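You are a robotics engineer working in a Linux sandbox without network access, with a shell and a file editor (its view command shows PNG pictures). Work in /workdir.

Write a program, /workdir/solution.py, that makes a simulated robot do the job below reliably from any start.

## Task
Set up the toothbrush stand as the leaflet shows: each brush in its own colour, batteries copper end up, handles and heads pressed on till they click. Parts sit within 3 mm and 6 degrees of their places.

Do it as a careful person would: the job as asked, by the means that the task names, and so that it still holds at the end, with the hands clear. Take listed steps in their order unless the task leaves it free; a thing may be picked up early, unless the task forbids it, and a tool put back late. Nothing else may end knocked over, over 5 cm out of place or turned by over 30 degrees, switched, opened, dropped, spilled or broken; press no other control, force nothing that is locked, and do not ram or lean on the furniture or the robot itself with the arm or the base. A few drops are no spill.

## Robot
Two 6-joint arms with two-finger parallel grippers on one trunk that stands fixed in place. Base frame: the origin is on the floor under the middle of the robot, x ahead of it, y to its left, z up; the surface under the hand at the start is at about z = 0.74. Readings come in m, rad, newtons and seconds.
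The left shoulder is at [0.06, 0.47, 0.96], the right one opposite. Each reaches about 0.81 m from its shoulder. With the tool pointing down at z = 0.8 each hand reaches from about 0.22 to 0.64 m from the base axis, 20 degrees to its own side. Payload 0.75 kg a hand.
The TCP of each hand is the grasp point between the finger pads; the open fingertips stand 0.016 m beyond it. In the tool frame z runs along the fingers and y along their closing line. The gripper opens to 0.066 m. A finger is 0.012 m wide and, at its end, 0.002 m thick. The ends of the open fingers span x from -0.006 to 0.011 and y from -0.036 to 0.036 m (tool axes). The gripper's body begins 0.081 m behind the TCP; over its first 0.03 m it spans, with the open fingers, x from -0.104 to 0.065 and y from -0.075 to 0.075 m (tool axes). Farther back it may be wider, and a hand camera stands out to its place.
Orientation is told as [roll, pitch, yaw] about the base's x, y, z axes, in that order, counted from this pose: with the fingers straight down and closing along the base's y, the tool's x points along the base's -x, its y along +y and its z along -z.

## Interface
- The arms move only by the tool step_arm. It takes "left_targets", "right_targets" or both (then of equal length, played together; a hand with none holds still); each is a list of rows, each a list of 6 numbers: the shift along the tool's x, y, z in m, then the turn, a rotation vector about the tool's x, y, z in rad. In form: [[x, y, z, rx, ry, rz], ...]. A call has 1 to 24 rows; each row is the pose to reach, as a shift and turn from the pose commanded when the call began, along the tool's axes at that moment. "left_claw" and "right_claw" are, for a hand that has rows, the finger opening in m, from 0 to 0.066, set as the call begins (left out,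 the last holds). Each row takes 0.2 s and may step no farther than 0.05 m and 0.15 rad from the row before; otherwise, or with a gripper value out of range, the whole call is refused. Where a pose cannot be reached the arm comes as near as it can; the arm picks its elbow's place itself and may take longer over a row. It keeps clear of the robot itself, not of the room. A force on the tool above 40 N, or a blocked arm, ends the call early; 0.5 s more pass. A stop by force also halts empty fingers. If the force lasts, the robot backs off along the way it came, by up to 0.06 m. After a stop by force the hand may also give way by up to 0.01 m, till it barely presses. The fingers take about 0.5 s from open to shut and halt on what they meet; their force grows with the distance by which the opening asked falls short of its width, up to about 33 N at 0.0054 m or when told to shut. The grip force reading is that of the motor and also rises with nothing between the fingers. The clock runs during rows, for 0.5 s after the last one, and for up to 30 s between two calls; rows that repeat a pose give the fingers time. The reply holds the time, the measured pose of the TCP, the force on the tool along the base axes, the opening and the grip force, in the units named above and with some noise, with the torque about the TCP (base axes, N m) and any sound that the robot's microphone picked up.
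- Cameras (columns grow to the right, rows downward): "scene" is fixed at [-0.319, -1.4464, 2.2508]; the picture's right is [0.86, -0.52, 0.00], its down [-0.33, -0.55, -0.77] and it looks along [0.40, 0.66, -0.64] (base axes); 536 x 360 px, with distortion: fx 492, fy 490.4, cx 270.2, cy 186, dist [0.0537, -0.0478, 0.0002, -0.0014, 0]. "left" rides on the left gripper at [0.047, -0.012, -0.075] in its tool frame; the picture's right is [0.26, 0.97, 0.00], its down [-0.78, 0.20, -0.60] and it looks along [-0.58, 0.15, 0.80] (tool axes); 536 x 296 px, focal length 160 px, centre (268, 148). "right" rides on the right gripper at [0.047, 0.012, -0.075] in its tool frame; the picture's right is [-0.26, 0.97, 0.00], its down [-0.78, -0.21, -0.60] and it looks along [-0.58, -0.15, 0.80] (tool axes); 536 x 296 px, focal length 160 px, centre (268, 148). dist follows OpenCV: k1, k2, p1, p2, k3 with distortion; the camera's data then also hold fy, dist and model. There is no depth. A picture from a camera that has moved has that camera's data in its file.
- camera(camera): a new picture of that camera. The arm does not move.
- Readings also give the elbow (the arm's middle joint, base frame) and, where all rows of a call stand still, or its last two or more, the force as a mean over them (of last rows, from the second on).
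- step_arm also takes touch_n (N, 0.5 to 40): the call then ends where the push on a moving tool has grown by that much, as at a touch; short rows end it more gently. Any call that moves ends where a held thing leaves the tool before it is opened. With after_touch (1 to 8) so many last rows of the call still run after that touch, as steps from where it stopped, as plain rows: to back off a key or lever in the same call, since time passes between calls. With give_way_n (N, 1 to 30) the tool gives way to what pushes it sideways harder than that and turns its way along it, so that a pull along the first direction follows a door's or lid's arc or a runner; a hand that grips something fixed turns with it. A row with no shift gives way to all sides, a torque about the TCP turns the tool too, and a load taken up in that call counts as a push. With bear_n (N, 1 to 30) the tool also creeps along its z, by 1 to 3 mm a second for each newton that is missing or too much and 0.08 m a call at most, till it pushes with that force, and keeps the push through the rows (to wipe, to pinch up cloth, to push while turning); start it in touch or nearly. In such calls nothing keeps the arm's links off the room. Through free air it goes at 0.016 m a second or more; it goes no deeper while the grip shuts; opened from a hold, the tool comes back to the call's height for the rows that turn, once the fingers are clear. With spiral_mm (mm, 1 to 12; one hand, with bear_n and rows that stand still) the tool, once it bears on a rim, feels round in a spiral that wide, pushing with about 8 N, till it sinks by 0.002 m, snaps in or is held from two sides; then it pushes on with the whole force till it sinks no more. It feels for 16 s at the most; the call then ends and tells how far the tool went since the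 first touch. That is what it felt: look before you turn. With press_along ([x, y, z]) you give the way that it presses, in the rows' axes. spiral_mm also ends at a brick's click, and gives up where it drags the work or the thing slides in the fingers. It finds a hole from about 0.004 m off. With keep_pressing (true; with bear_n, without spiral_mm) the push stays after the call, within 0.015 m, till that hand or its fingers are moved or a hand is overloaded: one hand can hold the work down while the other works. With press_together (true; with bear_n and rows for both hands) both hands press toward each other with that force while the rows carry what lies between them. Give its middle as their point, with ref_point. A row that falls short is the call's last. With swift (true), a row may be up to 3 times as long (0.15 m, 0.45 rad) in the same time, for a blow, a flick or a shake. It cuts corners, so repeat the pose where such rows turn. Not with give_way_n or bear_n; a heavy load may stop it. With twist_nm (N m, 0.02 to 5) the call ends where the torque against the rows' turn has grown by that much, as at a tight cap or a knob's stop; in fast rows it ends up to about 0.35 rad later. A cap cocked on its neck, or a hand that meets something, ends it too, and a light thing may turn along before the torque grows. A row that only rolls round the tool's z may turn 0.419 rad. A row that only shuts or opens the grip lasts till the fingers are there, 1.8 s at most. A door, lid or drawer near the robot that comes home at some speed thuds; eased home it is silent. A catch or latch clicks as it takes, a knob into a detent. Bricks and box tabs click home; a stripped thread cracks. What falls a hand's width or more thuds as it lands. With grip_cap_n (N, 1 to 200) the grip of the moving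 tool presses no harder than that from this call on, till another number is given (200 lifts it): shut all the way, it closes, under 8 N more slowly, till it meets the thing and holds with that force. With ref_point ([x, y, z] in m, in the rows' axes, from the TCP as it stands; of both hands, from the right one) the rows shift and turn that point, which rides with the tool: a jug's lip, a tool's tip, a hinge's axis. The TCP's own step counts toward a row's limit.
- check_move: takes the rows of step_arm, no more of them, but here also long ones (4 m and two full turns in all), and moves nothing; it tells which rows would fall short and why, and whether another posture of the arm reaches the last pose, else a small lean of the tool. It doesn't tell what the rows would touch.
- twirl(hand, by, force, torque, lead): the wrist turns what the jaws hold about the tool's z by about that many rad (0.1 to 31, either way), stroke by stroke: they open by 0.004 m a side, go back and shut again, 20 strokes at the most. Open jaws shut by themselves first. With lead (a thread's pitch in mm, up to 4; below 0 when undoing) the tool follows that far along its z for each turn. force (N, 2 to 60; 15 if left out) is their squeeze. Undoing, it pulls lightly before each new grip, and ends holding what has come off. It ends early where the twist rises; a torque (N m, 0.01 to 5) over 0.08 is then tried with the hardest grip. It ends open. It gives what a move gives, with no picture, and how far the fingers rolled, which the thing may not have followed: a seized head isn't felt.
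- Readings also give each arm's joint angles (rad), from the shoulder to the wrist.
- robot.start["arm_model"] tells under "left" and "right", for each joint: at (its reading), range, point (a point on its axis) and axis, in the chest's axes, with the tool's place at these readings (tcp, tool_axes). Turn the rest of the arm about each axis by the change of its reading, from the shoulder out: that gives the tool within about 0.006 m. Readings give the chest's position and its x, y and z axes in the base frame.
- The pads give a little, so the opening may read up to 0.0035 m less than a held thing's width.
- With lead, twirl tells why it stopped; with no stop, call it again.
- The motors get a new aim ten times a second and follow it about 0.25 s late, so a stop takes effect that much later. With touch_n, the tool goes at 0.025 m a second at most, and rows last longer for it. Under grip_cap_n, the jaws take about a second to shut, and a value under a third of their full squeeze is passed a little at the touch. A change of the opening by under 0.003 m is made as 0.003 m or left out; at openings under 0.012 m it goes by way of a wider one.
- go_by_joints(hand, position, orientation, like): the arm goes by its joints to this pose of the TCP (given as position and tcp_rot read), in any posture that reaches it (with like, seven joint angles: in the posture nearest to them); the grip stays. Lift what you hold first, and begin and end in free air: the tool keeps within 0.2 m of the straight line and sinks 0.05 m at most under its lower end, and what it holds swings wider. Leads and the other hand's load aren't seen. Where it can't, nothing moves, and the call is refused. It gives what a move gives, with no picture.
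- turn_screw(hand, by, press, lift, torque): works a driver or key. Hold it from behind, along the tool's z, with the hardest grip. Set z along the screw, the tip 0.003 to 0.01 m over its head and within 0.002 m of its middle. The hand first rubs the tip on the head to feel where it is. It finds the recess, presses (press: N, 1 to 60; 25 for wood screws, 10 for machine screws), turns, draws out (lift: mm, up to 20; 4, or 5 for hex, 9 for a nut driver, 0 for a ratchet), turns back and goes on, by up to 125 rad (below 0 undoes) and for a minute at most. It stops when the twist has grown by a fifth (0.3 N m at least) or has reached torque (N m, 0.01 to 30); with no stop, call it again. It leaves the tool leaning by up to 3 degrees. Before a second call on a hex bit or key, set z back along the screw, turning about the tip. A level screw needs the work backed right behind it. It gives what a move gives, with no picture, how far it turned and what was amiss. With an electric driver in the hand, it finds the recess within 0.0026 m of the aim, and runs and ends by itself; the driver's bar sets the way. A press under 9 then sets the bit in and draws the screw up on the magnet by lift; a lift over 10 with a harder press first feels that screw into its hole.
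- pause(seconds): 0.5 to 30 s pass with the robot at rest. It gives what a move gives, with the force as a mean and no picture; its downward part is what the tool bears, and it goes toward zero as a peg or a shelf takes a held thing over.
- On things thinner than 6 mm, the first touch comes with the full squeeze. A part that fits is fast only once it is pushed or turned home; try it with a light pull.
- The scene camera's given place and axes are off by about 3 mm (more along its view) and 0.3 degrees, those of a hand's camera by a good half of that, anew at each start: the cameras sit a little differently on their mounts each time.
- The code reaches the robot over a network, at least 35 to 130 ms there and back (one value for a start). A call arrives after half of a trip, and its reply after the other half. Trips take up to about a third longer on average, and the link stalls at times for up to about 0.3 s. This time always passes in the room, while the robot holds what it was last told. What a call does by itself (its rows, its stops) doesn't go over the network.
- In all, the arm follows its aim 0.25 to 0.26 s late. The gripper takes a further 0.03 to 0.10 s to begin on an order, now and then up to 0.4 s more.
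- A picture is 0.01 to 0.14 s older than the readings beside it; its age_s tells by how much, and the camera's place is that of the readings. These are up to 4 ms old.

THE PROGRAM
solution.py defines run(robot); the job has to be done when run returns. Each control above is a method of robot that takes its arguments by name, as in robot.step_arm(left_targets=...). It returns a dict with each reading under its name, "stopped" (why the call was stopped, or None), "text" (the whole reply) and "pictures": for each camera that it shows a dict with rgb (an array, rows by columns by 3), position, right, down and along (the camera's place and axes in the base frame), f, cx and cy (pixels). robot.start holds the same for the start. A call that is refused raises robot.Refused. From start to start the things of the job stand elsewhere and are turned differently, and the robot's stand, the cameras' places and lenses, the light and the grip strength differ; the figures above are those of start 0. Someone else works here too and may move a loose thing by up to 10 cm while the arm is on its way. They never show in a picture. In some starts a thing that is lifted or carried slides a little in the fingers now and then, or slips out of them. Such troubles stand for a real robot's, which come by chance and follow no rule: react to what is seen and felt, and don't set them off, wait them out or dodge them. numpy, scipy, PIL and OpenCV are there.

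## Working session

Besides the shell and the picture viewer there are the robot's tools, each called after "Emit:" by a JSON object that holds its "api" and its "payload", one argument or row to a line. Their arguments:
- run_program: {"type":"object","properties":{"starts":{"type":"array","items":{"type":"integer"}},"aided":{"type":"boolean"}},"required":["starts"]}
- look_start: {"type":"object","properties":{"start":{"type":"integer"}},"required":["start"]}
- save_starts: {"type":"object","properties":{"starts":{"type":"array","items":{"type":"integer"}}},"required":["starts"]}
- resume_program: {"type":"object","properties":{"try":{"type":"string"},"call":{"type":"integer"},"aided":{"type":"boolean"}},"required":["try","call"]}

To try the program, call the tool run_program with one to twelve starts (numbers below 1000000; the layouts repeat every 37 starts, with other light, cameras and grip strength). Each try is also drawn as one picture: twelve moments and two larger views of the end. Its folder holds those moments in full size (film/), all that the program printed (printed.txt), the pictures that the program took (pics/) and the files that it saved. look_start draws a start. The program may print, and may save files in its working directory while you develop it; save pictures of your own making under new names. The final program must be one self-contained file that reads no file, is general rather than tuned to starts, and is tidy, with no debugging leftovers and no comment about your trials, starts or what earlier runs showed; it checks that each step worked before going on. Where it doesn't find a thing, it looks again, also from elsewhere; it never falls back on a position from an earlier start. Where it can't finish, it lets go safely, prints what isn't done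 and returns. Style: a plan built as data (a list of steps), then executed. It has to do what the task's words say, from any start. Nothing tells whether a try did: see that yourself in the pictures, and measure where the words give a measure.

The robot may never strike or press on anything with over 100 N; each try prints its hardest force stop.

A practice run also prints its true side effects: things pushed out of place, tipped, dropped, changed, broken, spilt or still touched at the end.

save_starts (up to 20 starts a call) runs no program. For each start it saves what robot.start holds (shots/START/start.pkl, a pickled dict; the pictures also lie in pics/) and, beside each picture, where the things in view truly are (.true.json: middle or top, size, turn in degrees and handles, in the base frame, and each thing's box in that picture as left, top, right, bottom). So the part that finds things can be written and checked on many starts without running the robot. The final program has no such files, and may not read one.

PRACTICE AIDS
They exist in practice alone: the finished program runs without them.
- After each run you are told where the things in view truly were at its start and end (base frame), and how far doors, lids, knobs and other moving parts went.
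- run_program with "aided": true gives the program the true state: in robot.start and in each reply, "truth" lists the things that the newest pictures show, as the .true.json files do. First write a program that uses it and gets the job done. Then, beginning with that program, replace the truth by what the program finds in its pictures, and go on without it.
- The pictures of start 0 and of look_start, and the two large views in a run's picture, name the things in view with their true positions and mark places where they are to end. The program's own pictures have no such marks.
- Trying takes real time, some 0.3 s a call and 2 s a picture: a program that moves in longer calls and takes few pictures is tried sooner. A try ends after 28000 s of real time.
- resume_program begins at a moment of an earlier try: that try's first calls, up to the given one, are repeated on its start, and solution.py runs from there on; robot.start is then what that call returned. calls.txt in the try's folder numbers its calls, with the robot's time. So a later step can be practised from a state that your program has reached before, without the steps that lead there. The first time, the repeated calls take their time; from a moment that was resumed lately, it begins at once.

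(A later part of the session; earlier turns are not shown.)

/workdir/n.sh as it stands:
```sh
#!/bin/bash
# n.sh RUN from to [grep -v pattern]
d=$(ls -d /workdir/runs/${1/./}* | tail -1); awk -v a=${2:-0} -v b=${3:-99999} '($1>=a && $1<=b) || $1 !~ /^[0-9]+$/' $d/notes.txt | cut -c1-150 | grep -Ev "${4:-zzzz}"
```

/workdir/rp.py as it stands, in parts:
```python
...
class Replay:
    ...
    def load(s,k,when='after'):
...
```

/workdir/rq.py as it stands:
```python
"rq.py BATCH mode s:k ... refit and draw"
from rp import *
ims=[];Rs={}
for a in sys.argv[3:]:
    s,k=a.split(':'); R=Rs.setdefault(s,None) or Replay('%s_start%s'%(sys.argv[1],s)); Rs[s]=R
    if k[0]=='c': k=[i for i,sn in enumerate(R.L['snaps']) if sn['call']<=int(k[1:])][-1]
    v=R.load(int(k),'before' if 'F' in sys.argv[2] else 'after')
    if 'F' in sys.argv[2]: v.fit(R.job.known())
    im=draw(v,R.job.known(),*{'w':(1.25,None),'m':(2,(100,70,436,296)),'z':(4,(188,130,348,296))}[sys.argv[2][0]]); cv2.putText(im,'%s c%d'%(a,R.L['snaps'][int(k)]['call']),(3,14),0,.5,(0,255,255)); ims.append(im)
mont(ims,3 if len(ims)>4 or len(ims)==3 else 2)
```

Emit:
{"api": "run_program", "payload": {
  "starts": [53,55,56,61,63,57,64,65,39,42,45,46],
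  "aided": true
}}

```text
start 53: the program ran to its end; ended at 299 s after 154 calls; force stops 0; side effects: none; picture: runs/024_start53/film.png
truly, at the start (base frame, m): toothbrush stand middle [0.585, 0.02, 0.755], turned -96.0 degrees; sand timer middle [0.729, 0.338, 0.79], turned -81.0 degrees; mint toothpaste tube middle [0.64, -0.28, 0.81], turned -90.0 degrees; rinsing beaker middle [0.712, 0.451, 0.788], turned -81.0 degrees; battery cup middle [0.616, 0.349, 0.769], turned -81.0 degrees; toothbrush battery middle [0.508, 0.462, 0.773], turned -81.0 degrees; battery cup middle [0.597, 0.475, 0.769], turned -81.0 degrees; toothbrush battery middle [0.518, 0.399, 0.773], turned -81.0 degrees; battery cup middle [0.626, 0.285, 0.769], turned -81.0 degrees; toothbrush battery middle [0.527, 0.335, 0.773], turned -81.0 degrees; battery cup middle [0.607, 0.412, 0.769], turned -81.0 degrees; toothbrush battery middle [0.537, 0.272, 0.773], turned -81.0 degrees; brush handle middle [0.535, -0.248, 0.8], turned -90.0 degrees; brush head middle [0.428, -0.376, 0.785], turned -90.0 degrees; brush handle middle [0.535, -0.376, 0.8], turned -90.0 degrees; brush head middle [0.428, -0.312, 0.785], turned -90.0 degrees
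truly, at the end (base frame, m): toothbrush stand middle [0.328, 0.033, 0.755], turned -88.0 degrees; sand timer middle [0.356, 0.124, 0.798], turned -48.0 degrees; mint toothpaste tube middle [0.666, -0.232, 0.759], turned -124.0 degrees; rinsing beaker middle [0.362, -0.054, 0.796], turned -108.0 degrees; battery cup middle [0.616, 0.349, 0.769], turned -81.0 degrees; toothbrush battery middle [0.508, 0.462, 0.773], turned -81.0 degrees; battery cup middle [0.597, 0.475, 0.769], turned -81.0 degrees; toothbrush battery middle [0.518, 0.399, 0.773], turned -81.0 degrees; battery cup middle [0.626, 0.285, 0.769], turned -81.0 degrees; toothbrush battery middle [0.527, 0.335, 0.773], turned -81.0 degrees; battery cup middle [0.607, 0.412, 0.769], turned -81.0 degrees; toothbrush battery middle [0.537, 0.272, 0.773], turned -81.0 degrees; brush handle middle [0.489, -0.204, 0.801], turned -84.0 degrees; brush head middle [0.408, -0.352, 0.785], turned -82.0 degrees; brush handle middle [0.514, -0.34, 0.8], turned -83.0 degrees; brush head middle [0.396, -0.286, 0.786], turned -83.0 degrees
Trouble in fit tube None - the fingers missed the tube
Trouble in fit tube None - the tube is not to be seen
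Trouble in fit tube None - the tube is not to be seen
Trouble in fit tube None - the tube is not to be seen
Not done: fit tube; fit cup yellow; fit cup green; fit cup pink; fit cup blue; fit battery yellow; fit battery green; fit battery pink; fit battery blue; drag right; fit handle blue; fit handle pink; fit handle green; fit handle yellow; fit head blue; fit head pink; fit head green; fit head yellow; park right; park left

start 55: the program ran to its end; ended at 928 s after 585 calls; force stops 0; side effects: none; picture: runs/024_start55/film.png
truly, at the start (base frame, m): toothbrush stand middle [0.55, 0.041, 0.755], turned -104.0 degrees; sand timer middle [0.726, 0.333, 0.79], turned -84.0 degrees; mint toothpaste tube middle [0.64, -0.28, 0.81], turned -90.0 degrees; rinsing beaker middle [0.714, 0.448, 0.788], turned -84.0 degrees; battery cup middle [0.613, 0.35, 0.769], turned -84.0 degrees; toothbrush battery middle [0.511, 0.469, 0.773], turned -84.0 degrees; battery cup middle [0.601, 0.478, 0.769], turned -84.0 degrees; toothbrush battery middle [0.518, 0.405, 0.773], turned -84.0 degrees; battery cup middle [0.62, 0.287, 0.769], turned -84.0 degrees; toothbrush battery middle [0.524, 0.342, 0.773], turned -84.0 degrees; battery cup middle [0.607, 0.414, 0.769], turned -84.0 degrees; toothbrush battery middle [0.53, 0.278, 0.773], turned -84.0 degrees; brush handle middle [0.535, -0.248, 0.8], turned -90.0 degrees; brush head middle [0.428, -0.376, 0.785], turned -90.0 degrees; brush handle middle [0.535, -0.376, 0.8], turned -90.0 degrees; brush head middle [0.428, -0.312, 0.785], turned -90.0 degrees
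truly, at the end (base frame, m): toothbrush stand middle [0.328, -0.014, 0.755], turned -74.0 degrees; sand timer middle [0.334, 0.081, 0.798], turned -37.0 degrees; mint toothpaste tube middle [0.357, 0.0, 0.818], turned -72.0 degrees; rinsing beaker middle [0.38, -0.09, 0.796], turned -97.0 degrees; battery cup middle [0.265, 0.07, 0.777], turned -55.0 degrees; toothbrush battery middle [0.266, 0.07, 0.785], turned -109.0 degrees; battery cup middle [0.283, 0.008, 0.777], turned -99.0 degrees; toothbrush battery middle [0.282, 0.008, 0.785], turned -85.0 degrees; battery cup middle [0.299, -0.055, 0.777], turned -81.0 degrees; toothbrush battery middle [0.299, -0.054, 0.785], turned -113.0 degrees; battery cup middle [0.317, -0.117, 0.777], turned -99.0 degrees; toothbrush battery middle [0.317, -0.117, 0.785], turned -86.0 degrees; brush handle middle [0.265, 0.07, 0.842], turned -74.0 degrees; brush head middle [0.263, 0.07, 0.913], turned -76.0 degrees; brush handle middle [0.283, 0.008, 0.842], turned -74.0 degrees; brush head middle [0.281, 0.007, 0.913], turned -73.0 degrees
Trouble in fit tube None - the tube stands askew
^^^^^^^^^^^^^^^^^^^^^^^^^^^^^^^^
  File "solution.py", line 897, in route
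    raise Trouble("a pose is out of the %s arm's reach" % arm.side)
<run_path>.Trouble: a pose is out of the left arm's reach

start 56: the program ran to its end; ended at 888 s after 553 calls; force stops 0; side effects: none; picture: runs/024_start56/film.png
truly, at the start (base frame, m): toothbrush stand middle [0.601, 0.03, 0.755], turned -88.0 degrees; sand timer middle [0.709, 0.347, 0.79], turned -87.0 degrees; mint toothpaste tube middle [0.64, -0.28, 0.81], turned -90.0 degrees; rinsing beaker middle [0.703, 0.461, 0.788], turned -87.0 degrees; battery cup middle [0.598, 0.369, 0.769], turned -87.0 degrees; toothbrush battery middle [0.501, 0.492, 0.773], turned -87.0 degrees; battery cup middle [0.591, 0.497, 0.769], turned -87.0 degrees; toothbrush battery middle [0.505, 0.428, 0.773], turned -87.0 degrees; battery cup middle [0.601, 0.305, 0.769], turned -87.0 degrees; toothbrush battery middle [0.508, 0.364, 0.773], turned -87.0 degrees; battery cup middle [0.595, 0.433, 0.769], turned -87.0 degrees; toothbrush battery middle [0.511, 0.3, 0.773], turned -87.0 degrees; brush handle middle [0.535, -0.248, 0.8], turned -90.0 degrees; brush head middle [0.428, -0.376, 0.785], turned -90.0 degrees; brush handle middle [0.535, -0.376, 0.8], turned -90.0 degrees; brush head middle [0.428, -0.312, 0.785], turned -90.0 degrees
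truly, at the end (base frame, m): toothbrush stand middle [0.326, -0.014, 0.755], turned -76.0 degrees; sand timer middle [0.334, 0.081, 0.798], turned -58.0 degrees; mint toothpaste tube middle [0.355, -0.001, 0.818], turned -74.0 degrees; rinsing beaker middle [0.376, -0.091, 0.796], turned -88.0 degrees; battery cup middle [0.265, 0.071, 0.777], turned -56.0 degrees; toothbrush battery middle [0.265, 0.071, 0.785], turned -120.0 degrees; battery cup middle [0.281, 0.008, 0.777], turned -114.0 degrees; toothbrush battery middle [0.282, 0.009, 0.785], turned -87.0 degrees; battery cup middle [0.296, -0.055, 0.777], turned -86.0 degrees; toothbrush battery middle [0.297, -0.054, 0.785], turned -119.0 degrees; battery cup middle [0.312, -0.117, 0.777], turned -120.0 degrees; toothbrush battery middle [0.312, -0.117, 0.785], turned -92.0 degrees; brush handle middle [0.265, 0.071, 0.842], turned -75.0 degrees; brush head middle [0.263, 0.07, 0.913], turned -77.0 degrees; brush handle middle [0.281, 0.008, 0.842], turned -78.0 degrees; brush head middle [0.279, 0.008, 0.913], turned -76.0 degrees
^^^^^^^^^^^^^^^^^^^^^^^^^^^^^^^^
  File "solution.py", line 897, in route
    raise Trouble("a pose is out of the %s arm's reach" % arm.side)
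<run_path>.Trouble: a pose is out of the left arm's reach

start 61: the program ran to its end; ended at 881 s after 568 calls; force stops 0; side effects: none; picture: runs/024_start61/film.png
truly, at the start (base frame, m): toothbrush stand middle [0.554, 0.043, 0.755], turned -73.0 degrees; sand timer middle [0.734, 0.336, 0.79], turned -93.0 degrees; mint toothpaste tube middle [0.626, -0.281, 0.81], turned -92.0 degrees; rinsing beaker middle [0.741, 0.451, 0.788], turned -93.0 degrees; battery cup middle [0.626, 0.37, 0.769], turned -93.0 degrees; toothbrush battery middle [0.544, 0.503, 0.773], turned -93.0 degrees; battery cup middle [0.634, 0.498, 0.769], turned -93.0 degrees; toothbrush battery middle [0.54, 0.44, 0.773], turned -93.0 degrees; battery cup middle [0.622, 0.306, 0.769], turned -93.0 degrees; toothbrush battery middle [0.536, 0.376, 0.773], turned -93.0 degrees; battery cup middle [0.63, 0.434, 0.769], turned -93.0 degrees; toothbrush battery middle [0.533, 0.312, 0.773], turned -93.0 degrees; brush handle middle [0.523, -0.245, 0.8], turned -92.0 degrees; brush head middle [0.411, -0.369, 0.785], turned -92.0 degrees; brush handle middle [0.518, -0.373, 0.8], turned -92.0 degrees; brush head middle [0.413, -0.305, 0.785], turned -92.0 degrees
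truly, at the end (base frame, m): toothbrush stand middle [0.32, -0.003, 0.755], turned -75.0 degrees; sand timer middle [0.328, 0.092, 0.798], turned -63.0 degrees; mint toothpaste tube middle [0.35, 0.01, 0.818], turned -75.0 degrees; rinsing beaker middle [0.371, -0.08, 0.796], turned -108.0 degrees; battery cup middle [0.258, 0.081, 0.777], turned -63.0 degrees; toothbrush battery middle [0.258, 0.081, 0.785], turned -177.0 degrees; battery cup middle [0.275, 0.019, 0.777], turned -92.0 degrees; toothbrush battery middle [0.275, 0.019, 0.785], turned -155.0 degrees; battery cup middle [0.292, -0.044, 0.777], turned -78.0 degrees; toothbrush battery middle [0.292, -0.043, 0.785], turned -138.0 degrees; battery cup middle [0.308, -0.107, 0.777], turned -95.0 degrees; toothbrush battery middle [0.308, -0.106, 0.785], turned -168.0 degrees; brush handle middle [0.258, 0.081, 0.842], turned -74.0 degrees; brush head middle [0.256, 0.08, 0.913], turned -75.0 degrees; brush handle middle [0.275, 0.019, 0.842], turned -76.0 degrees; brush head middle [0.273, 0.018, 0.913], turned -75.0 degrees
^^^^^^^^^^^^^^^^^^^^^^^^^^^^^^^^
  File "solution.py", line 897, in route
    raise Trouble("a pose is out of the %s arm's reach" % arm.side)
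<run_path>.Trouble: a pose is out of the left arm's reach

start 63: the program ran to its end; ended at 904 s after 570 calls; force stops 0; side effects: none; picture: runs/024_start63/film.png
truly, at the start (base frame, m): toothbrush stand middle [0.578, 0.016, 0.755], turned -94.0 degrees; sand timer middle [0.717, 0.324, 0.79], turned -84.0 degrees; mint toothpaste tube middle [0.64, -0.28, 0.81], turned -90.0 degrees; rinsing beaker middle [0.706, 0.438, 0.788], turned -84.0 degrees; battery cup middle [0.605, 0.341, 0.769], turned -84.0 degrees; toothbrush battery middle [0.503, 0.46, 0.773], turned -84.0 degrees; battery cup middle [0.593, 0.468, 0.769], turned -84.0 degrees; toothbrush battery middle [0.509, 0.396, 0.773], turned -84.0 degrees; battery cup middle [0.611, 0.277, 0.769], turned -84.0 degrees; toothbrush battery middle [0.515, 0.332, 0.773], turned -84.0 degrees; battery cup middle [0.599, 0.405, 0.769], turned -84.0 degrees; toothbrush battery middle [0.522, 0.269, 0.773], turned -84.0 degrees; brush handle middle [0.535, -0.248, 0.8], turned -90.0 degrees; brush head middle [0.428, -0.376, 0.785], turned -90.0 degrees; brush handle middle [0.535, -0.376, 0.8], turned -90.0 degrees; brush head middle [0.428, -0.312, 0.785], turned -90.0 degrees
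truly, at the end (base frame, m): toothbrush stand middle [0.325, -0.014, 0.755], turned -74.0 degrees; sand timer middle [0.331, 0.081, 0.798], turned -53.0 degrees; mint toothpaste tube middle [0.353, 0.0, 0.818], turned -74.0 degrees; rinsing beaker middle [0.376, -0.091, 0.796], turned -98.0 degrees; battery cup middle [0.262, 0.07, 0.777], turned -54.0 degrees; toothbrush battery middle [0.262, 0.071, 0.785], turned -52.0 degrees; battery cup middle [0.279, 0.008, 0.777], turned -99.0 degrees; toothbrush battery middle [0.28, 0.008, 0.785], turned -99.0 degrees; battery cup middle [0.296, -0.056, 0.777], turned -72.0 degrees; toothbrush battery middle [0.296, -0.056, 0.785], turned -112.0 degrees; battery cup middle [0.314, -0.118, 0.777], turned -114.0 degrees; toothbrush battery middle [0.314, -0.118, 0.785], turned -83.0 degrees; brush head middle [0.26, 0.07, 0.913], turned -74.0 degrees; brush handle middle [0.279, 0.008, 0.842], turned -74.0 degrees; brush head middle [0.278, 0.007, 0.913], turned -73.0 degrees; brush head middle [0.294, -0.056, 0.913], turned -74.0 degrees
Trouble in fit cup green - the green cup is not where it was
^^^^^^^^^^^^^^^^^^^^^^^^^^^^^^^^
  File "solution.py", line 897, in route
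    raise Trouble("a pose is out of the %s arm's reach" % arm.side)
<run_path>.Trouble: a pose is out of the left arm's reach

start 57: the program ran to its end; ended at 744 s after 450 calls; force stops 0; side effects: none; picture: runs/024_start57/film.png
truly, at the start (base frame, m): toothbrush stand middle [0.555, 0.054, 0.755], turned -83.0 degrees; sand timer middle [0.741, 0.385, 0.79], turned -75.0 degrees; mint toothpaste tube middle [0.631, -0.271, 0.81], turned -91.0 degrees; rinsing beaker middle [0.712, 0.497, 0.788], turned -75.0 degrees; battery cup middle [0.628, 0.385, 0.769], turned -75.0 degrees; toothbrush battery middle [0.508, 0.486, 0.773], turned -75.0 degrees; battery cup middle [0.595, 0.509, 0.769], turned -75.0 degrees; toothbrush battery middle [0.524, 0.424, 0.773], turned -75.0 degrees; battery cup middle [0.644, 0.323, 0.769], turned -75.0 degrees; toothbrush battery middle [0.541, 0.362, 0.773], turned -75.0 degrees; battery cup middle [0.612, 0.447, 0.769], turned -75.0 degrees; toothbrush battery middle [0.557, 0.3, 0.773], turned -75.0 degrees; brush handle middle [0.527, -0.237, 0.8], turned -91.0 degrees; brush head middle [0.417, -0.362, 0.785], turned -91.0 degrees; brush handle middle [0.524, -0.364, 0.8], turned -91.0 degrees; brush head middle [0.419, -0.298, 0.785], turned -91.0 degrees
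truly, at the end (base frame, m): toothbrush stand middle [0.326, 0.042, 0.755], turned -88.0 degrees; sand timer middle [0.355, 0.133, 0.798], turned -59.0 degrees; mint toothpaste tube middle [0.358, 0.048, 0.818], turned -87.0 degrees; rinsing beaker middle [0.359, -0.045, 0.796], turned -103.0 degrees; battery cup middle [0.284, 0.139, 0.777], turned -43.0 degrees; toothbrush battery middle [0.508, 0.486, 0.773], turned -75.0 degrees; battery cup middle [0.286, 0.073, 0.777], turned -103.0 degrees; toothbrush battery middle [0.524, 0.424, 0.773], turned -75.0 degrees; battery cup middle [0.289, 0.009, 0.777], turned -89.0 degrees; toothbrush battery middle [0.356, 0.297, 0.765], turned 3.0 degrees; battery cup middle [0.291, -0.056, 0.777], turned -119.0 degrees; toothbrush battery middle [0.291, -0.057, 0.785], turned -102.0 degrees; brush handle middle [0.527, -0.237, 0.8], turned -91.0 degrees; brush head middle [0.417, -0.362, 0.785], turned -91.0 degrees; brush handle middle [0.524, -0.364, 0.8], turned -91.0 degrees; brush head middle [0.419, -0.298, 0.785], turned -91.0 degrees
Trouble in drag left - the stand is not where it was
Trouble in fit battery green - the battery does not go in
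Trouble in fit battery green - the battery is not where it was
Trouble in fit battery green - the battery is not to be seen
Trouble in fit battery green - the battery is not to be seen
Not done: fit battery green; fit battery pink; fit battery blue; drag right; fit handle blue; fit handle pink; fit handle green; fit handle yellow; fit head blue; fit head pink; fit head green; fit head yellow; park right; park left

start 64: the program ran to its end; ended at 825 s after 494 calls; force stops 0; side effects: none; picture: runs/024_start64/film.png
truly, at the start (base frame, m): toothbrush stand middle [0.545, 0.081, 0.755], turned -89.0 degrees; sand timer middle [0.719, 0.348, 0.79], turned -84.0 degrees; mint toothpaste tube middle [0.64, -0.28, 0.81], turned -90.0 degrees; rinsing beaker middle [0.707, 0.463, 0.788], turned -84.0 degrees; battery cup middle [0.607, 0.364, 0.769], turned -84.0 degrees; toothbrush battery middle [0.503, 0.482, 0.773], turned -84.0 degrees; battery cup middle [0.593, 0.492, 0.769], turned -84.0 degrees; toothbrush battery middle [0.51, 0.418, 0.773], turned -84.0 degrees; battery cup middle [0.613, 0.301, 0.769], turned -84.0 degrees; toothbrush battery middle [0.517, 0.355, 0.773], turned -84.0 degrees; battery cup middle [0.6, 0.428, 0.769], turned -84.0 degrees; toothbrush battery middle [0.524, 0.291, 0.773], turned -84.0 degrees; brush handle middle [0.535, -0.248, 0.8], turned -90.0 degrees; brush head middle [0.428, -0.376, 0.785], turned -90.0 degrees; brush handle middle [0.535, -0.376, 0.8], turned -90.0 degrees; brush head middle [0.428, -0.312, 0.785], turned -90.0 degrees
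truly, at the end (base frame, m): toothbrush stand middle [0.332, 0.041, 0.755], turned -89.0 degrees; sand timer middle [0.361, 0.132, 0.798], turned -52.0 degrees; mint toothpaste tube middle [0.363, 0.047, 0.818], turned -88.0 degrees; rinsing beaker middle [0.364, -0.046, 0.796], turned -172.0 degrees; battery cup middle [0.291, 0.138, 0.777], turned -68.0 degrees; toothbrush battery middle [0.502, 0.482, 0.773], turned -84.0 degrees; battery cup middle [0.293, 0.073, 0.777], turned -89.0 degrees; toothbrush battery middle [0.363, 0.299, 0.765], turned 34.0 degrees; battery cup middle [0.295, 0.008, 0.777], turned -94.0 degrees; toothbrush battery middle [0.296, 0.008, 0.785], turned -178.0 degrees; battery cup middle [0.296, -0.057, 0.777], turned -56.0 degrees; toothbrush battery middle [0.296, -0.057, 0.785], turned 180.0 degrees; brush handle middle [0.535, -0.248, 0.8], turned -90.0 degrees; brush head middle [0.428, -0.376, 0.785], turned -90.0 degrees; brush handle middle [0.535, -0.376, 0.8], turned -90.0 degrees; brush head middle [0.428, -0.312, 0.785], turned -90.0 degrees
Trouble in drag left - the stand is not where it was
Trouble in fit battery pink - the battery does not go in
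Trouble in fit battery pink - the battery is not where it was
Trouble in fit battery pink - the battery is not to be seen
Trouble in fit battery pink - the battery is not to be seen
Not done: fit battery pink; fit battery blue; drag right; fit handle blue; fit handle pink; fit handle green; fit handle yellow; fit head blue; fit head pink; fit head green; fit head yellow; park right; park left

start 65: the program ran to its end; ended at 986 s after 633 calls; force stops 0; side effects: none; picture: runs/024_start65/film.png
truly, at the start (base frame, m): toothbrush stand middle [0.554, 0.027, 0.755], turned -110.0 degrees; sand timer middle [0.76, 0.353, 0.79], turned -88.0 degrees; mint toothpaste tube middle [0.633, -0.283, 0.81], turned -93.0 degrees; rinsing beaker middle [0.755, 0.468, 0.788], turned -88.0 degrees; battery cup middle [0.649, 0.377, 0.769], turned -88.0 degrees; toothbrush battery middle [0.554, 0.501, 0.773], turned -88.0 degrees; battery cup middle [0.644, 0.504, 0.769], turned -88.0 degrees; toothbrush battery middle [0.556, 0.437, 0.773], turned -88.0 degrees; battery cup middle [0.651, 0.313, 0.769], turned -88.0 degrees; toothbrush battery middle [0.559, 0.373, 0.773], turned -88.0 degrees; battery cup middle [0.646, 0.441, 0.769], turned -88.0 degrees; toothbrush battery middle [0.561, 0.309, 0.773], turned -88.0 degrees; brush handle middle [0.53, -0.245, 0.8], turned -93.0 degrees; brush head middle [0.416, -0.367, 0.785], turned -93.0 degrees; brush handle middle [0.523, -0.373, 0.8], turned -93.0 degrees; brush head middle [0.419, -0.303, 0.785], turned -93.0 degrees
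truly, at the end (base frame, m): toothbrush stand middle [0.314, -0.009, 0.755], turned -75.0 degrees; sand timer middle [0.321, 0.085, 0.798], turned -43.0 degrees; mint toothpaste tube middle [0.343, 0.004, 0.818], turned -76.0 degrees; rinsing beaker middle [0.366, -0.086, 0.796], turned -87.0 degrees; battery cup middle [0.252, 0.075, 0.777], turned -60.0 degrees; toothbrush battery middle [0.251, 0.076, 0.785], turned -130.0 degrees; battery cup middle [0.269, 0.013, 0.777], turned -84.0 degrees; toothbrush battery middle [0.268, 0.013, 0.785], turned -118.0 degrees; battery cup middle [0.285, -0.051, 0.777], turned -85.0 degrees; toothbrush battery middle [0.285, -0.05, 0.785], turned -133.0 degrees; battery cup middle [0.302, -0.113, 0.777], turned -106.0 degrees; brush handle middle [0.252, 0.075, 0.842], turned -74.0 degrees; brush head middle [0.25, 0.075, 0.913], turned -75.0 degrees; brush handle middle [0.269, 0.013, 0.842], turned -74.0 degrees; brush head middle [0.267, 0.012, 0.913], turned -75.0 degrees; brush handle middle [0.285, -0.051, 0.842], turned -75.0 degrees
^^^^^^^^^^^^^^^^^^^^^^^^^^^^^^^^
  File "solution.py", line 897, in route
    raise Trouble("a pose is out of the %s arm's reach" % arm.side)
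<run_path>.Trouble: a pose is out of the left arm's reach

start 39: the program ran to its end; ended at 875 s after 574 calls; force stops 0; side effects: none; picture: runs/024_start39/film.png
truly, at the start (base frame, m): toothbrush stand middle [0.536, 0.07, 0.755], turned -78.0 degrees; sand timer middle [0.712, 0.315, 0.79], turned -98.0 degrees; mint toothpaste tube middle [0.64, -0.28, 0.81], turned -90.0 degrees; rinsing beaker middle [0.727, 0.429, 0.788], turned -98.0 degrees; battery cup middle [0.607, 0.357, 0.769], turned -98.0 degrees; battery cup middle [0.624, 0.484, 0.769], turned -98.0 degrees; battery cup middle [0.598, 0.294, 0.769], turned -98.0 degrees; toothbrush battery middle [0.518, 0.369, 0.773], turned -98.0 degrees; battery cup middle [0.615, 0.421, 0.769], turned -98.0 degrees; toothbrush battery middle [0.509, 0.306, 0.773], turned -98.0 degrees; brush handle middle [0.535, -0.248, 0.8], turned -90.0 degrees; brush head middle [0.428, -0.376, 0.785], turned -90.0 degrees; brush handle middle [0.535, -0.376, 0.8], turned -90.0 degrees; brush head middle [0.428, -0.312, 0.785], turned -90.0 degrees; brush handle middle [0.535, -0.184, 0.8], turned -90.0 degrees; brush head middle [0.428, -0.248, 0.785], turned -90.0 degrees
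truly, at the end (base frame, m): toothbrush stand middle [0.32, -0.017, 0.755], turned -74.0 degrees; sand timer middle [0.324, 0.078, 0.798], turned -50.0 degrees; mint toothpaste tube middle [0.349, -0.003, 0.818], turned -74.0 degrees; rinsing beaker middle [0.373, -0.092, 0.796], turned -97.0 degrees; battery cup middle [0.256, 0.065, 0.777], turned -67.0 degrees; toothbrush battery middle [0.256, 0.066, 0.785], turned -157.0 degrees; battery cup middle [0.274, 0.003, 0.777], turned -97.0 degrees; toothbrush battery middle [0.274, 0.003, 0.785], turned -131.0 degrees; battery cup middle [0.292, -0.059, 0.777], turned -80.0 degrees; toothbrush battery middle [0.292, -0.059, 0.785], turned -93.0 degrees; battery cup middle [0.311, -0.122, 0.777], turned -97.0 degrees; toothbrush battery middle [0.31, -0.122, 0.785], turned -82.0 degrees; brush handle middle [0.256, 0.065, 0.842], turned -74.0 degrees; brush head middle [0.254, 0.065, 0.913], turned -75.0 degrees; brush handle middle [0.274, 0.003, 0.842], turned -73.0 degrees; brush head middle [0.272, 0.002, 0.913], turned -74.0 degrees
^^^^^^^^^^^^^^^^^^^^^^^^^^^^^^^^
  File "solution.py", line 897, in route
    raise Trouble("a pose is out of the %s arm's reach" % arm.side)
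<run_path>.Trouble: a pose is out of the left arm's reach

start 42: the program ran to its end; ended at 922 s after 584 calls; force stops 0; side effects: none; picture: runs/024_start42/film.png
truly, at the start (base frame, m): toothbrush stand middle [0.574, 0.048, 0.755], turned -95.0 degrees; sand timer middle [0.757, 0.33, 0.79], turned -89.0 degrees; mint toothpaste tube middle [0.64, -0.28, 0.81], turned -90.0 degrees; rinsing beaker middle [0.756, 0.445, 0.788], turned -89.0 degrees; battery cup middle [0.647, 0.357, 0.769], turned -89.0 degrees; toothbrush battery middle [0.555, 0.484, 0.773], turned -89.0 degrees; battery cup middle [0.645, 0.485, 0.769], turned -89.0 degrees; toothbrush battery middle [0.556, 0.42, 0.773], turned -89.0 degrees; battery cup middle [0.647, 0.293, 0.769], turned -89.0 degrees; toothbrush battery middle [0.557, 0.356, 0.773], turned -89.0 degrees; battery cup middle [0.646, 0.421, 0.769], turned -89.0 degrees; toothbrush battery middle [0.557, 0.292, 0.773], turned -89.0 degrees; brush handle middle [0.535, -0.248, 0.8], turned -90.0 degrees; brush head middle [0.428, -0.376, 0.785], turned -90.0 degrees; brush handle middle [0.535, -0.376, 0.8], turned -90.0 degrees; brush head middle [0.428, -0.312, 0.785], turned -90.0 degrees
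truly, at the end (base frame, m): toothbrush stand middle [0.333, -0.012, 0.755], turned -74.0 degrees; sand timer middle [0.339, 0.083, 0.798], turned -46.0 degrees; mint toothpaste tube middle [0.362, 0.001, 0.818], turned -74.0 degrees; rinsing beaker middle [0.385, -0.089, 0.796], turned -89.0 degrees; battery cup middle [0.271, 0.072, 0.777], turned -60.0 degrees; toothbrush battery middle [0.271, 0.072, 0.785], turned -105.0 degrees; battery cup middle [0.288, 0.009, 0.777], turned -75.0 degrees; toothbrush battery middle [0.288, 0.01, 0.785], turned -149.0 degrees; battery cup middle [0.305, -0.053, 0.777], turned -75.0 degrees; toothbrush battery middle [0.304, -0.053, 0.785], turned -121.0 degrees; battery cup middle [0.323, -0.116, 0.777], turned -84.0 degrees; toothbrush battery middle [0.323, -0.115, 0.785], turned -148.0 degrees; brush handle middle [0.271, 0.072, 0.842], turned -75.0 degrees; brush head middle [0.269, 0.071, 0.913], turned -74.0 degrees; brush handle middle [0.288, 0.009, 0.842], turned -74.0 degrees; brush head middle [0.286, 0.009, 0.913], turned -74.0 degrees
^^^^^^^^^^^^^^^^^^^^^^^^^^^^^^^^
  File "solution.py", line 897, in route
    raise Trouble("a pose is out of the %s arm's reach" % arm.side)
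<run_path>.Trouble: a pose is out of the left arm's reach

start 45: the program ran to its end; ended at 945 s after 580 calls; force stops 0; side effects: none; picture: runs/024_start45/film.png
truly, at the start (base frame, m): toothbrush stand middle [0.552, 0.026, 0.755], turned -87.0 degrees; sand timer middle [0.772, 0.332, 0.79], turned -85.0 degrees; mint toothpaste tube middle [0.632, -0.263, 0.81], turned -89.0 degrees; rinsing beaker middle [0.761, 0.446, 0.788], turned -85.0 degrees; battery cup middle [0.659, 0.35, 0.769], turned -85.0 degrees; toothbrush battery middle [0.558, 0.469, 0.773], turned -85.0 degrees; battery cup middle [0.648, 0.477, 0.769], turned -85.0 degrees; toothbrush battery middle [0.564, 0.405, 0.773], turned -85.0 degrees; battery cup middle [0.665, 0.286, 0.769], turned -85.0 degrees; toothbrush battery middle [0.57, 0.341, 0.773], turned -85.0 degrees; battery cup middle [0.654, 0.413, 0.769], turned -85.0 degrees; toothbrush battery middle [0.576, 0.278, 0.773], turned -85.0 degrees; brush handle middle [0.527, -0.232, 0.8], turned -89.0 degrees; brush head middle [0.421, -0.361, 0.785], turned -89.0 degrees; brush handle middle [0.528, -0.36, 0.8], turned -89.0 degrees; brush head middle [0.42, -0.297, 0.785], turned -89.0 degrees
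truly, at the end (base frame, m): toothbrush stand middle [0.32, 0.001, 0.755], turned -74.0 degrees; sand timer middle [0.325, 0.097, 0.798], turned -37.0 degrees; mint toothpaste tube middle [0.348, 0.014, 0.818], turned -74.0 degrees; rinsing beaker middle [0.372, -0.075, 0.796], turned -82.0 degrees; battery cup middle [0.291, -0.041, 0.777], turned -83.0 degrees; battery cup middle [0.309, -0.102, 0.777], turned -101.0 degrees; brush handle middle [0.256, 0.085, 0.842], turned -74.0 degrees; brush head middle [0.255, 0.084, 0.913], turned -75.0 degrees; brush handle middle [0.274, 0.023, 0.842], turned -75.0 degrees; brush head middle [0.272, 0.022, 0.913], turned -75.0 degrees; brush handle middle [0.291, -0.041, 0.842], turned -74.0 degrees; brush head middle [0.29, -0.041, 0.913], turned -74.0 degrees; brush handle middle [0.309, -0.102, 0.842], turned -75.0 degrees; brush head middle [0.308, -0.103, 0.913], turned -74.0 degrees; brush board middle [0.531, -0.264, 0.752], turned -89.0 degrees
Trouble in drag left - the stand is not where it was

start 46: the program ran to its end; ended at 895 s after 573 calls; force stops 0; side effects: none; picture: runs/024_start46/film.png
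truly, at the start (base frame, m): toothbrush stand middle [0.577, 0.004, 0.755], turned -90.0 degrees; sand timer middle [0.7, 0.332, 0.79], turned -91.0 degrees; mint toothpaste tube middle [0.631, -0.287, 0.81], turned -92.0 degrees; rinsing beaker middle [0.701, 0.447, 0.788], turned -91.0 degrees; battery cup middle [0.59, 0.362, 0.769], turned -91.0 degrees; toothbrush battery middle [0.502, 0.491, 0.773], turned -91.0 degrees; battery cup middle [0.592, 0.49, 0.769], turned -91.0 degrees; toothbrush battery middle [0.501, 0.427, 0.773], turned -91.0 degrees; battery cup middle [0.589, 0.298, 0.769], turned -91.0 degrees; toothbrush battery middle [0.5, 0.363, 0.773], turned -91.0 degrees; battery cup middle [0.591, 0.426, 0.769], turned -91.0 degrees; toothbrush battery middle [0.499, 0.299, 0.773], turned -91.0 degrees; brush handle middle [0.527, -0.252, 0.8], turned -92.0 degrees; brush head middle [0.416, -0.377, 0.785], turned -92.0 degrees; brush handle middle [0.523, -0.38, 0.8], turned -92.0 degrees; brush head middle [0.418, -0.313, 0.785], turned -92.0 degrees
truly, at the end (base frame, m): toothbrush stand middle [0.325, -0.017, 0.755], turned -77.0 degrees; sand timer middle [0.335, 0.078, 0.798], turned -63.0 degrees; mint toothpaste tube middle [0.354, -0.004, 0.818], turned -77.0 degrees; rinsing beaker middle [0.374, -0.096, 0.796], turned -92.0 degrees; battery cup middle [0.266, 0.069, 0.777], turned -62.0 degrees; toothbrush battery middle [0.266, 0.07, 0.785], turned 135.0 degrees; battery cup middle [0.28, 0.006, 0.777], turned -108.0 degrees; toothbrush battery middle [0.28, 0.006, 0.785], turned -123.0 degrees; battery cup middle [0.294, -0.057, 0.777], turned -109.0 degrees; toothbrush battery middle [0.294, -0.058, 0.785], turned -108.0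 degrees; battery cup middle [0.309, -0.121, 0.777], turned -32.0 degrees; toothbrush battery middle [0.31, -0.12, 0.785], turned 178.0 degrees; brush handle middle [0.266, 0.069, 0.842], turned -76.0 degrees; brush head middle [0.264, 0.069, 0.913], turned -78.0 degrees; brush handle middle [0.28, 0.006, 0.842], turned -78.0 degrees; brush head middle [0.278, 0.006, 0.913], turned -76.0 degrees
^^^^^^^^^^^^^^^^^^^^^^^^^^^^^^^^
  File "solution.py", line 897, in route
    raise Trouble("a pose is out of the %s arm's reach" % arm.side)
<run_path>.Trouble: a pose is out of the left arm's reach
```

```bash
cd /workdir; python3 j.py 024 | grep -v "Trouble: a pose" | cut -c1-220; ./n.sh 024_start53 95 135 'zzz' | head -40
```

```text
024_start39 park left 573 | 15/19 max 2.0mm yaw +0,+1,-1,+0,+0 
   tries drag2 drag3 | slips 0.5,-2@311 | fronts 
024_start42 park left 583 | 15/19 max 1.6mm yaw -1,+0,+0,+0,+0 
   tries drag2 tub2 bat2 drag2 han2 | slips 1.5,-4@319 1.5,-2@315 | fronts 0.50,29@500 0.47,0@504 0.52,26@570 0.47,5@572 0.47,2@576
024_start45 park left 579 | 19/19 max 2.0mm yaw +0,-1,+0,-1,-1,-1,+0,+0,+0 
   tries drag4 drag2 han4 han2 | slips  | fronts 
    40 TROUBLE the stand is not where it was
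024_start46 park left 572 | 15/19 max 1.5mm yaw +1,-1,-1,+1,+0 
   tries drag4 bat2 han2 han2 | slips 0.0,-2@290 | fronts 0.82,-9@406 0.76,-23@560
024_start53 fit tube None 153 | NOT DONE 2/19 max 1.0mm yaw  tube LYING [0.666, -0.232, 0.759] handle LYING [0.489, -0.204, 0.801] head LYING [0.396, -0.286, 0.786]
   tries drag2 | slips  | fronts 
    114 TROUBLE the fingers missed the tube
    128 TROUBLE the tube is not to be seen
    140 TROUBLE the tube is not to be seen
    152 TROUBLE the tube is not to be seen
024_start55 park left 584 | 15/19 max 2.2mm yaw +0,+0,-2,+1,+2 
   tries drag2 tub3 drag3 han3 | slips 2.0,0@333 | fronts 0.68,-25@500
    133 TROUBLE the tube stands askew
024_start56 park left 552 | 15/19 max 1.3mm yaw +1,-2,-1,+0,+2 
   tries drag3 | slips  | fronts 
024_start57 fit battery green 449 | NOT DONE 9/19 max 2.2mm yaw +1 battery2:2.2/+0/z+46/t6(age39)
   tries drag3 bat15 | slips -2.0,2@381 -2.5,4@406 -2.5,2@402 -2.5,1@395 -2.0,1@388 -1.5,2@377 | fronts 
    33 TROUBLE the stand is not where it was
    411 TROUBLE the battery does not go in
    422 TROUBLE the battery is not where it was
    436 TROUBLE the battery is not to be seen
    448 TROUBLE the battery is not to be seen
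024_start61 park left 567 | 15/19 max 1.3mm yaw +1,-1,+0,+0,+0 
   tries drag3 bat2 han2 | slips  | fronts 
    43 STOP stopped in row 18 (left hand): the held thing left the tool; the commanded pose is now the measured one
024_start63 park left 569 | 15/19 max 2.2mm yaw +1,+0,+0,+1,+0 
   tries drag3 han2 | slips  | fronts 
    172 TROUBLE the green cup is not where it was
024_start64 fit battery pink 493 | NOT DONE 10/19 max 2.7mm yaw +1 battery1:2.7/+0/z+48/t2(age39)
   tries drag4 bea2 tub2 bat11 | slips -3.5,10@429 -4.0,9@446 -4.0,8@439 -3.5,12@435 -3.5,11@433 -3.5,8@422 -3.5,7@389 -3.5,6@361 -3.0,7@344 -3.0,6@357 -2.5,0@372 -3.0,5@351 -2.5,6@340 -2.5,8@338 0.0,-2@303 | fronts 
    36 TROUBLE the stand is not where it was
    455 TROUBLE the battery does not go in
    466 TROUBLE the battery is not where it was
    480 TROUBLE the battery is not to be seen
    492 TROUBLE the battery is not to be seen
024_start65 park left 632 | 16/19 max 1.4mm yaw +1,+1,+0,+0,+0,-1 
   tries drag3 tub11 drag2 han5 | slips  | fronts 
    414 STOP stopped in row 4 (right hand): the held thing left the tool; the commanded pose is now the measured one
95 down [2.3, 0.3, 1.1] [0.0, 0.0, 0.0]
97 push 3 [2.4, -0.0, 0.4] [-1.3, 1.0, 11.0] 
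101 expect timer 0.654 0.779
101 placed timer [32.2, 89.7, 15.7] 0.654
101 == fit tube None
102 grip tube [10.4, 0.0, 0.0, 20.0]
105 expect tube 0.76 0.809
108    snap 44 poor: tube 0.00/155
108 approach miss [-28.2, -11.3, -32.2]
110    snap 45 poor: tube 0.00/109
110 approach miss [24.8, 7.5, 25.0]
112    snap 46 poor: tube 0.00/108
112 approach miss [25.2, 9.1, 24.5]
114 gap 0.002 0.1
114 TROUBLE the fingers missed the tube
118    snap 47 poor: blue handle 0.00/97; green handle 0.00/59; yellow handle 0.01/51
120    snap 48 poor: blue handle 0.00/28; pink handle 0.02/95; yellow handle 0.00/116
120 located tube 0.32 [0.648, -0.211, 0.748] (np.float64(0.5909393303541668), array([ 0.66472434, -0.21637356,  0.758     ]), array([-0.76604444,  0.6
122    snap 49 poor: blue handle 0.00/97; pink handle 0.00/109; green handle 0.00/55; yellow handle 0.00/106; green head 0.00/73; yellow head 0.00/66
122 located tube 0.29 [0.648, -0.211, 0.748] (np.float64(0.6276410090322931), array([ 0.66472434, -0.21637356,  0.758     ]), array([-0.76604444,  0.6
124    snap 50 poor: blue handle 0.00/106; pink handle 0.00/56; green handle 0.00/133; yellow handle 0.03/88
124 located tube 0.36 [0.633, -0.196, 0.748] (np.float64(0.607645410514158), array([ 0.62457607, -0.18471983,  0.758     ]), array([ 0.76604444, -0.64
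126    snap 51 poor: blue handle 0.00/54; pink handle 0.02/84; green handle 0.00/42; yellow handle 0.00/71
126 located tube 0.38 [0.633, -0.196, 0.748] (np.float64(0.5905050726303649), array([ 0.62457607, -0.18471983,  0.758     ]), array([ 0.76604444, -0.6
128 located tube 0.35 [0.633, -0.196, 0.748] (np.float64(0.579460611662868), array([ 0.62457607, -0.18471983,  0.758     ]), array([ 0.76604444, -0.64
128 TROUBLE the tube is not to be seen
130    snap 53 poor: blue handle 0.00/95; green handle 0.00/59; yellow handle 0.00/26
132    snap 54 poor: blue handle 0.00/39; pink handle 0.03/94; yellow handle 0.00/120
132 located tube 0.32 [0.648, -0.211, 0.748] (np.float64(0.6093154413570869), array([ 0.66772846, -0.2193804 ,  0.758     ]), array([-0.76604444,  0.6
134    snap 55 poor: blue handle 0.00/93; pink handle 0.00/89; green handle 0.00/60; yellow handle 0.00/104; green head 0.00/71; yellow head 0.00/61
134 located tube 0.29 [0.648, -0.211, 0.748] (np.float64(0.6344522947928513), array([ 0.66472434, -0.21637356,  0.758     ]), array([-0.76604444,  0.6
```

View /workdir/runs/024_start53/film.png

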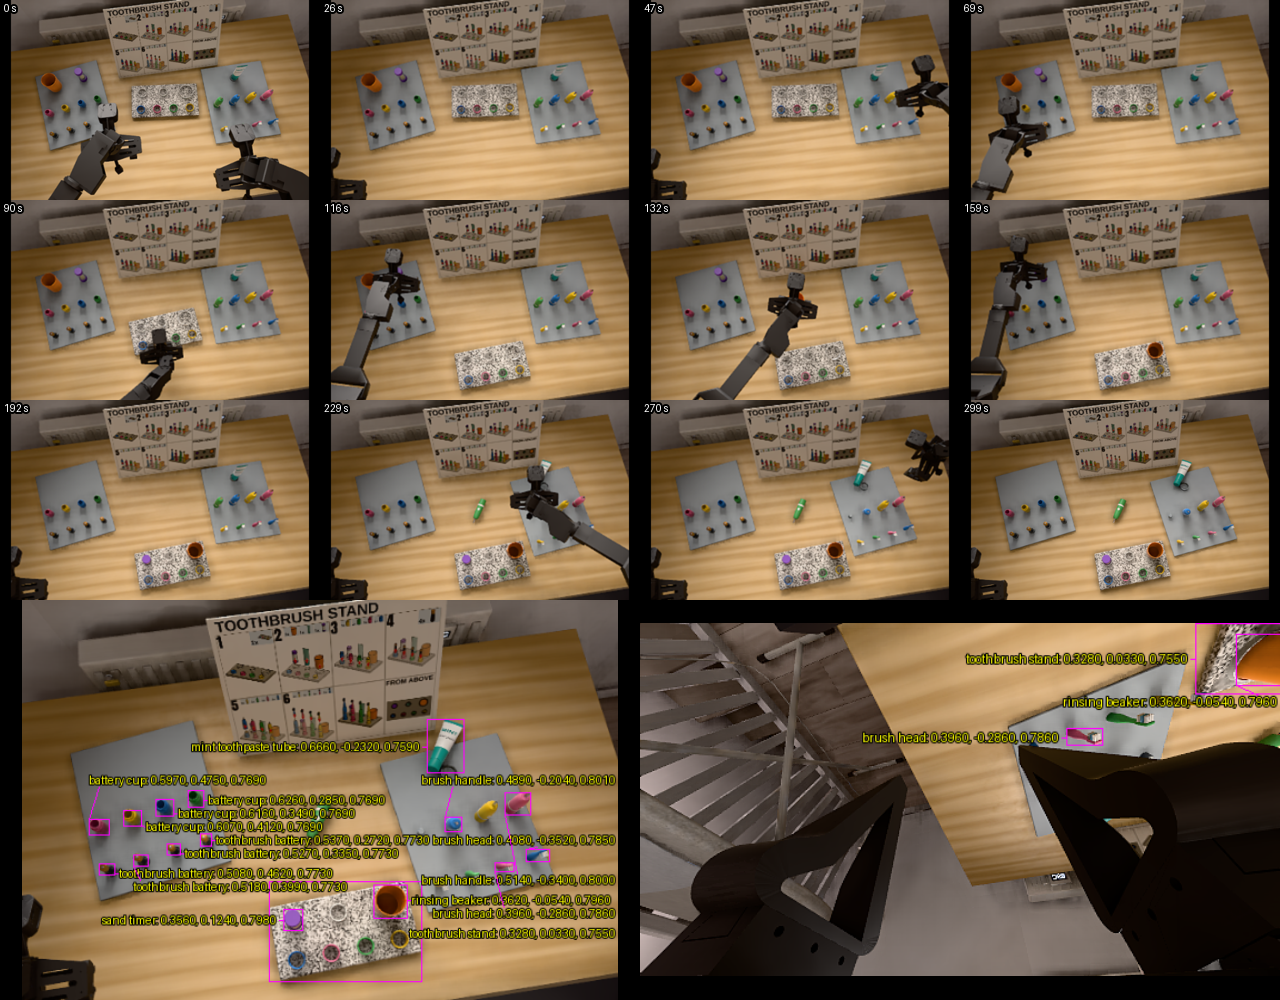

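```bash
cd /workdir; python3 - <<'EOF'
import pickle,glob
L=pickle.load(open('/workdir/runs/024_start53/log.pkl','rb'))
for c in range(101,114):
    n,k,r=L['calls'][c]; print(c+1,n,k,[r[a] for a in ('time_s','right_position','right_tcp_rot','right_contact_force','right_joint angles','heard') if a in r],[ (t['name'][-6:],t['centre'],t['tilt']) for t in r.get('truth',[]) if 'tube' in t['name'] or 'board' in t['name']])
EOF
grep -h "grip tube" runs/02[234]*/notes.txt | cut -d' ' -f4- | tr '\n' ' '; ./n.sh 024_start53 0 30 | grep -E "found (tube|.* handle)"; python3 rq.py 024 w 53:c105 53:c108 53:c110 53:c112
```

```text
102 step_arm {'left_claw': 0.066} [192.1, [0.2879, -0.4599, 1.0015], [-0.018, 0.021, -0.056], [0.8, -0.2, 0.5], [0.058, -0.398, 0.0, 2.166, -0.016, 1.398, 0.117]] [('e tube', [0.64, -0.28, 0.81], 0)]
103 step_arm {'right_claw': 0.05} [197.6, [0.6434, -0.2759, 0.8895], [-0.032, -0.299, -0.024], [-15.6, -5.3, 0.7], [0.367, 0.846, 0.0, 0.838, -0.154, 1.197, 0.433]] [('e tube', [0.64, -0.28, 0.81], 0)]
104 step_arm {'right_claw': 0.05} [198.8, [0.6448, -0.2755, 0.889], [-0.033, -0.305, -0.023], [-11.3, -4.9, 2.2], [0.368, 0.85, 0.0, 0.834, -0.155, 1.192, 0.433]] [('e tube', [0.64, -0.28, 0.811], 0)]
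105 camera {'camera': 'right'} [] [('e tube', [0.64, -0.28, 0.811], 0)]
106 step_arm {} [199.9, [0.6451, -0.284, 0.8878], [-0.028, -0.32, -0.019], [21.0, 8.7, 0.2], [0.353, 0.822, 0.0, 0.894, -0.154, 1.143, 0.419]] [('e tube', [0.64, -0.284, 0.811], 4)]
107 step_arm {} [202.4, [0.6749, -0.2971, 0.878], [-0.028, -0.475, 0.002], [6.3, -8.5, 34.3], [0.328, 0.822, 0.0, 0.967, -0.218, 0.92, 0.426]] [('e tube', [0.654, -0.289, 0.81], 23)]
108 camera {'camera': 'right'} [] [('e tube', [0.646, -0.272, 0.79], 60)]
109 step_arm {} [204.0, [0.6277, -0.274, 0.7647], [0.005, -0.235, -0.026], [-5.4, -4.7, 17.1], [0.36, 0.976, 0.0, 1.007, -0.103, 0.941, 0.435]] [('e tube', [0.666, -0.232, 0.759], 96)]
110 camera {'camera': 'right'} [] [('e tube', [0.666, -0.232, 0.759], 96)]
111 step_arm {} [205.6, [0.6277, -0.273, 0.7656], [-0.042, -0.264, -0.014], [17.5, 5.0, -5.7], [0.38, 0.972, 0.0, 1.016, -0.173, 0.934, 0.485]] [('e tube', [0.666, -0.232, 0.759], 96)]
112 camera {'camera': 'right'} [] [('e tube', [0.666, -0.232, 0.759], 96)]
113 step_arm {} [207.0, [0.6326, -0.2703, 0.7856], [-0.099, -0.323, 0.023], [19.0, 8.7, -6.2], [0.405, 0.937, 0.0, 1.03, -0.264, 0.929, 0.531]] [('e tube', [0.666, -0.232, 0.759], 96)]
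114 step_arm {'grip_cap_n': 25, 'right_claw': 0.0} [208.4, [0.6203, -0.2552, 0.7804], [-0.098, -0.3, 0.042], [-0.2, -0.9, 2.6], [0.433, 0.935, 0.0, 1.045, -0.255, 0.934, 0.536]] [('e tube', [0.666, -0.232, 0.759], 96)]
[10.0, 0.0, 0.0, 20.0] [9.3, 0.0, 0.0, 20.0] [9.6, 0.0, 0.0, 20.0] [9.7, 0.0, 0.0, 20.0] [10.2, 0.0, 0.0, 20.0] [9.6, 0.0, 0.0, 20.0] [9.5, 0.0, 0.0, 20.0] [9.3, 0.0, 0.0, 20.0] [9.2, 0.0, 0.0, 20.0] [7.0, 0.0, 0.0, 20.0] [8.7, 0.0, 0.0, 20.0] [0.6, 0.0, 0.0, 35.0] [8.8, 0.0, 0.0, 20.0] [10.1, 0.0, 0.0, 20.0] [10.4, 0.0, 0.0, 20.0] [10.7, 0.0, 0.0, 20.0] [9.7, 0.0, 0.0, 20.0] [2.7, 0.0, 0.0, 40.0] [9.7, 0.0, 0.0, 20.0] [9.7, 0.0, 0.0, 20.0] [1.4, 0.0, 0.0, 40.0] [9.9, 0.0, 0.0, 20.0] [8.8, 0.0, 0.0, 20.0] [9.3, 0.0, 0.0, 20.0] [10.0, 0.0, 0.0, 20.0] [11.0, 0.0, 0.0, 20.0] [2.6, 0.0, 0.0, 40.0] [9.0, 0.0, 0.0, 20.0] [10.2, 0.0, 0.0, 20.0] [9.7, 0.0, 0.0, 15.0] [9.0, 0.0, 0.0, 20.0] [9.4, 0.0, 0.0, 20.0] [10.4, 0.0, 0.0, 20.0] [9.9, 0.0, 0.0, 20.0] [1.5, 0.0, 0.0, 40.0] [9.9, 0.0, 0.0, 20.0] [9.1, 0.0, 0.0, 20.0] [8.2, 0.0, 0.0, 20.0] [8.9, 0.0, 0.0, 20.0] [9.9, 0.0, 0.0, 20.0] [8.9, 0.0, 0.0, 15.0] 22 found tube 0.54 [0.645, -0.265, 0.748] False
22 found blue handle 0.73 [0.537, -0.238, 0.748] False
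22 found pink handle 0.8 [0.54, -0.364, 0.748] False
22 found green handle 0.78 [0.54, -0.175, 0.748] False
22 found yellow handle 0.58 [0.54, -0.301, 0.748] False
```

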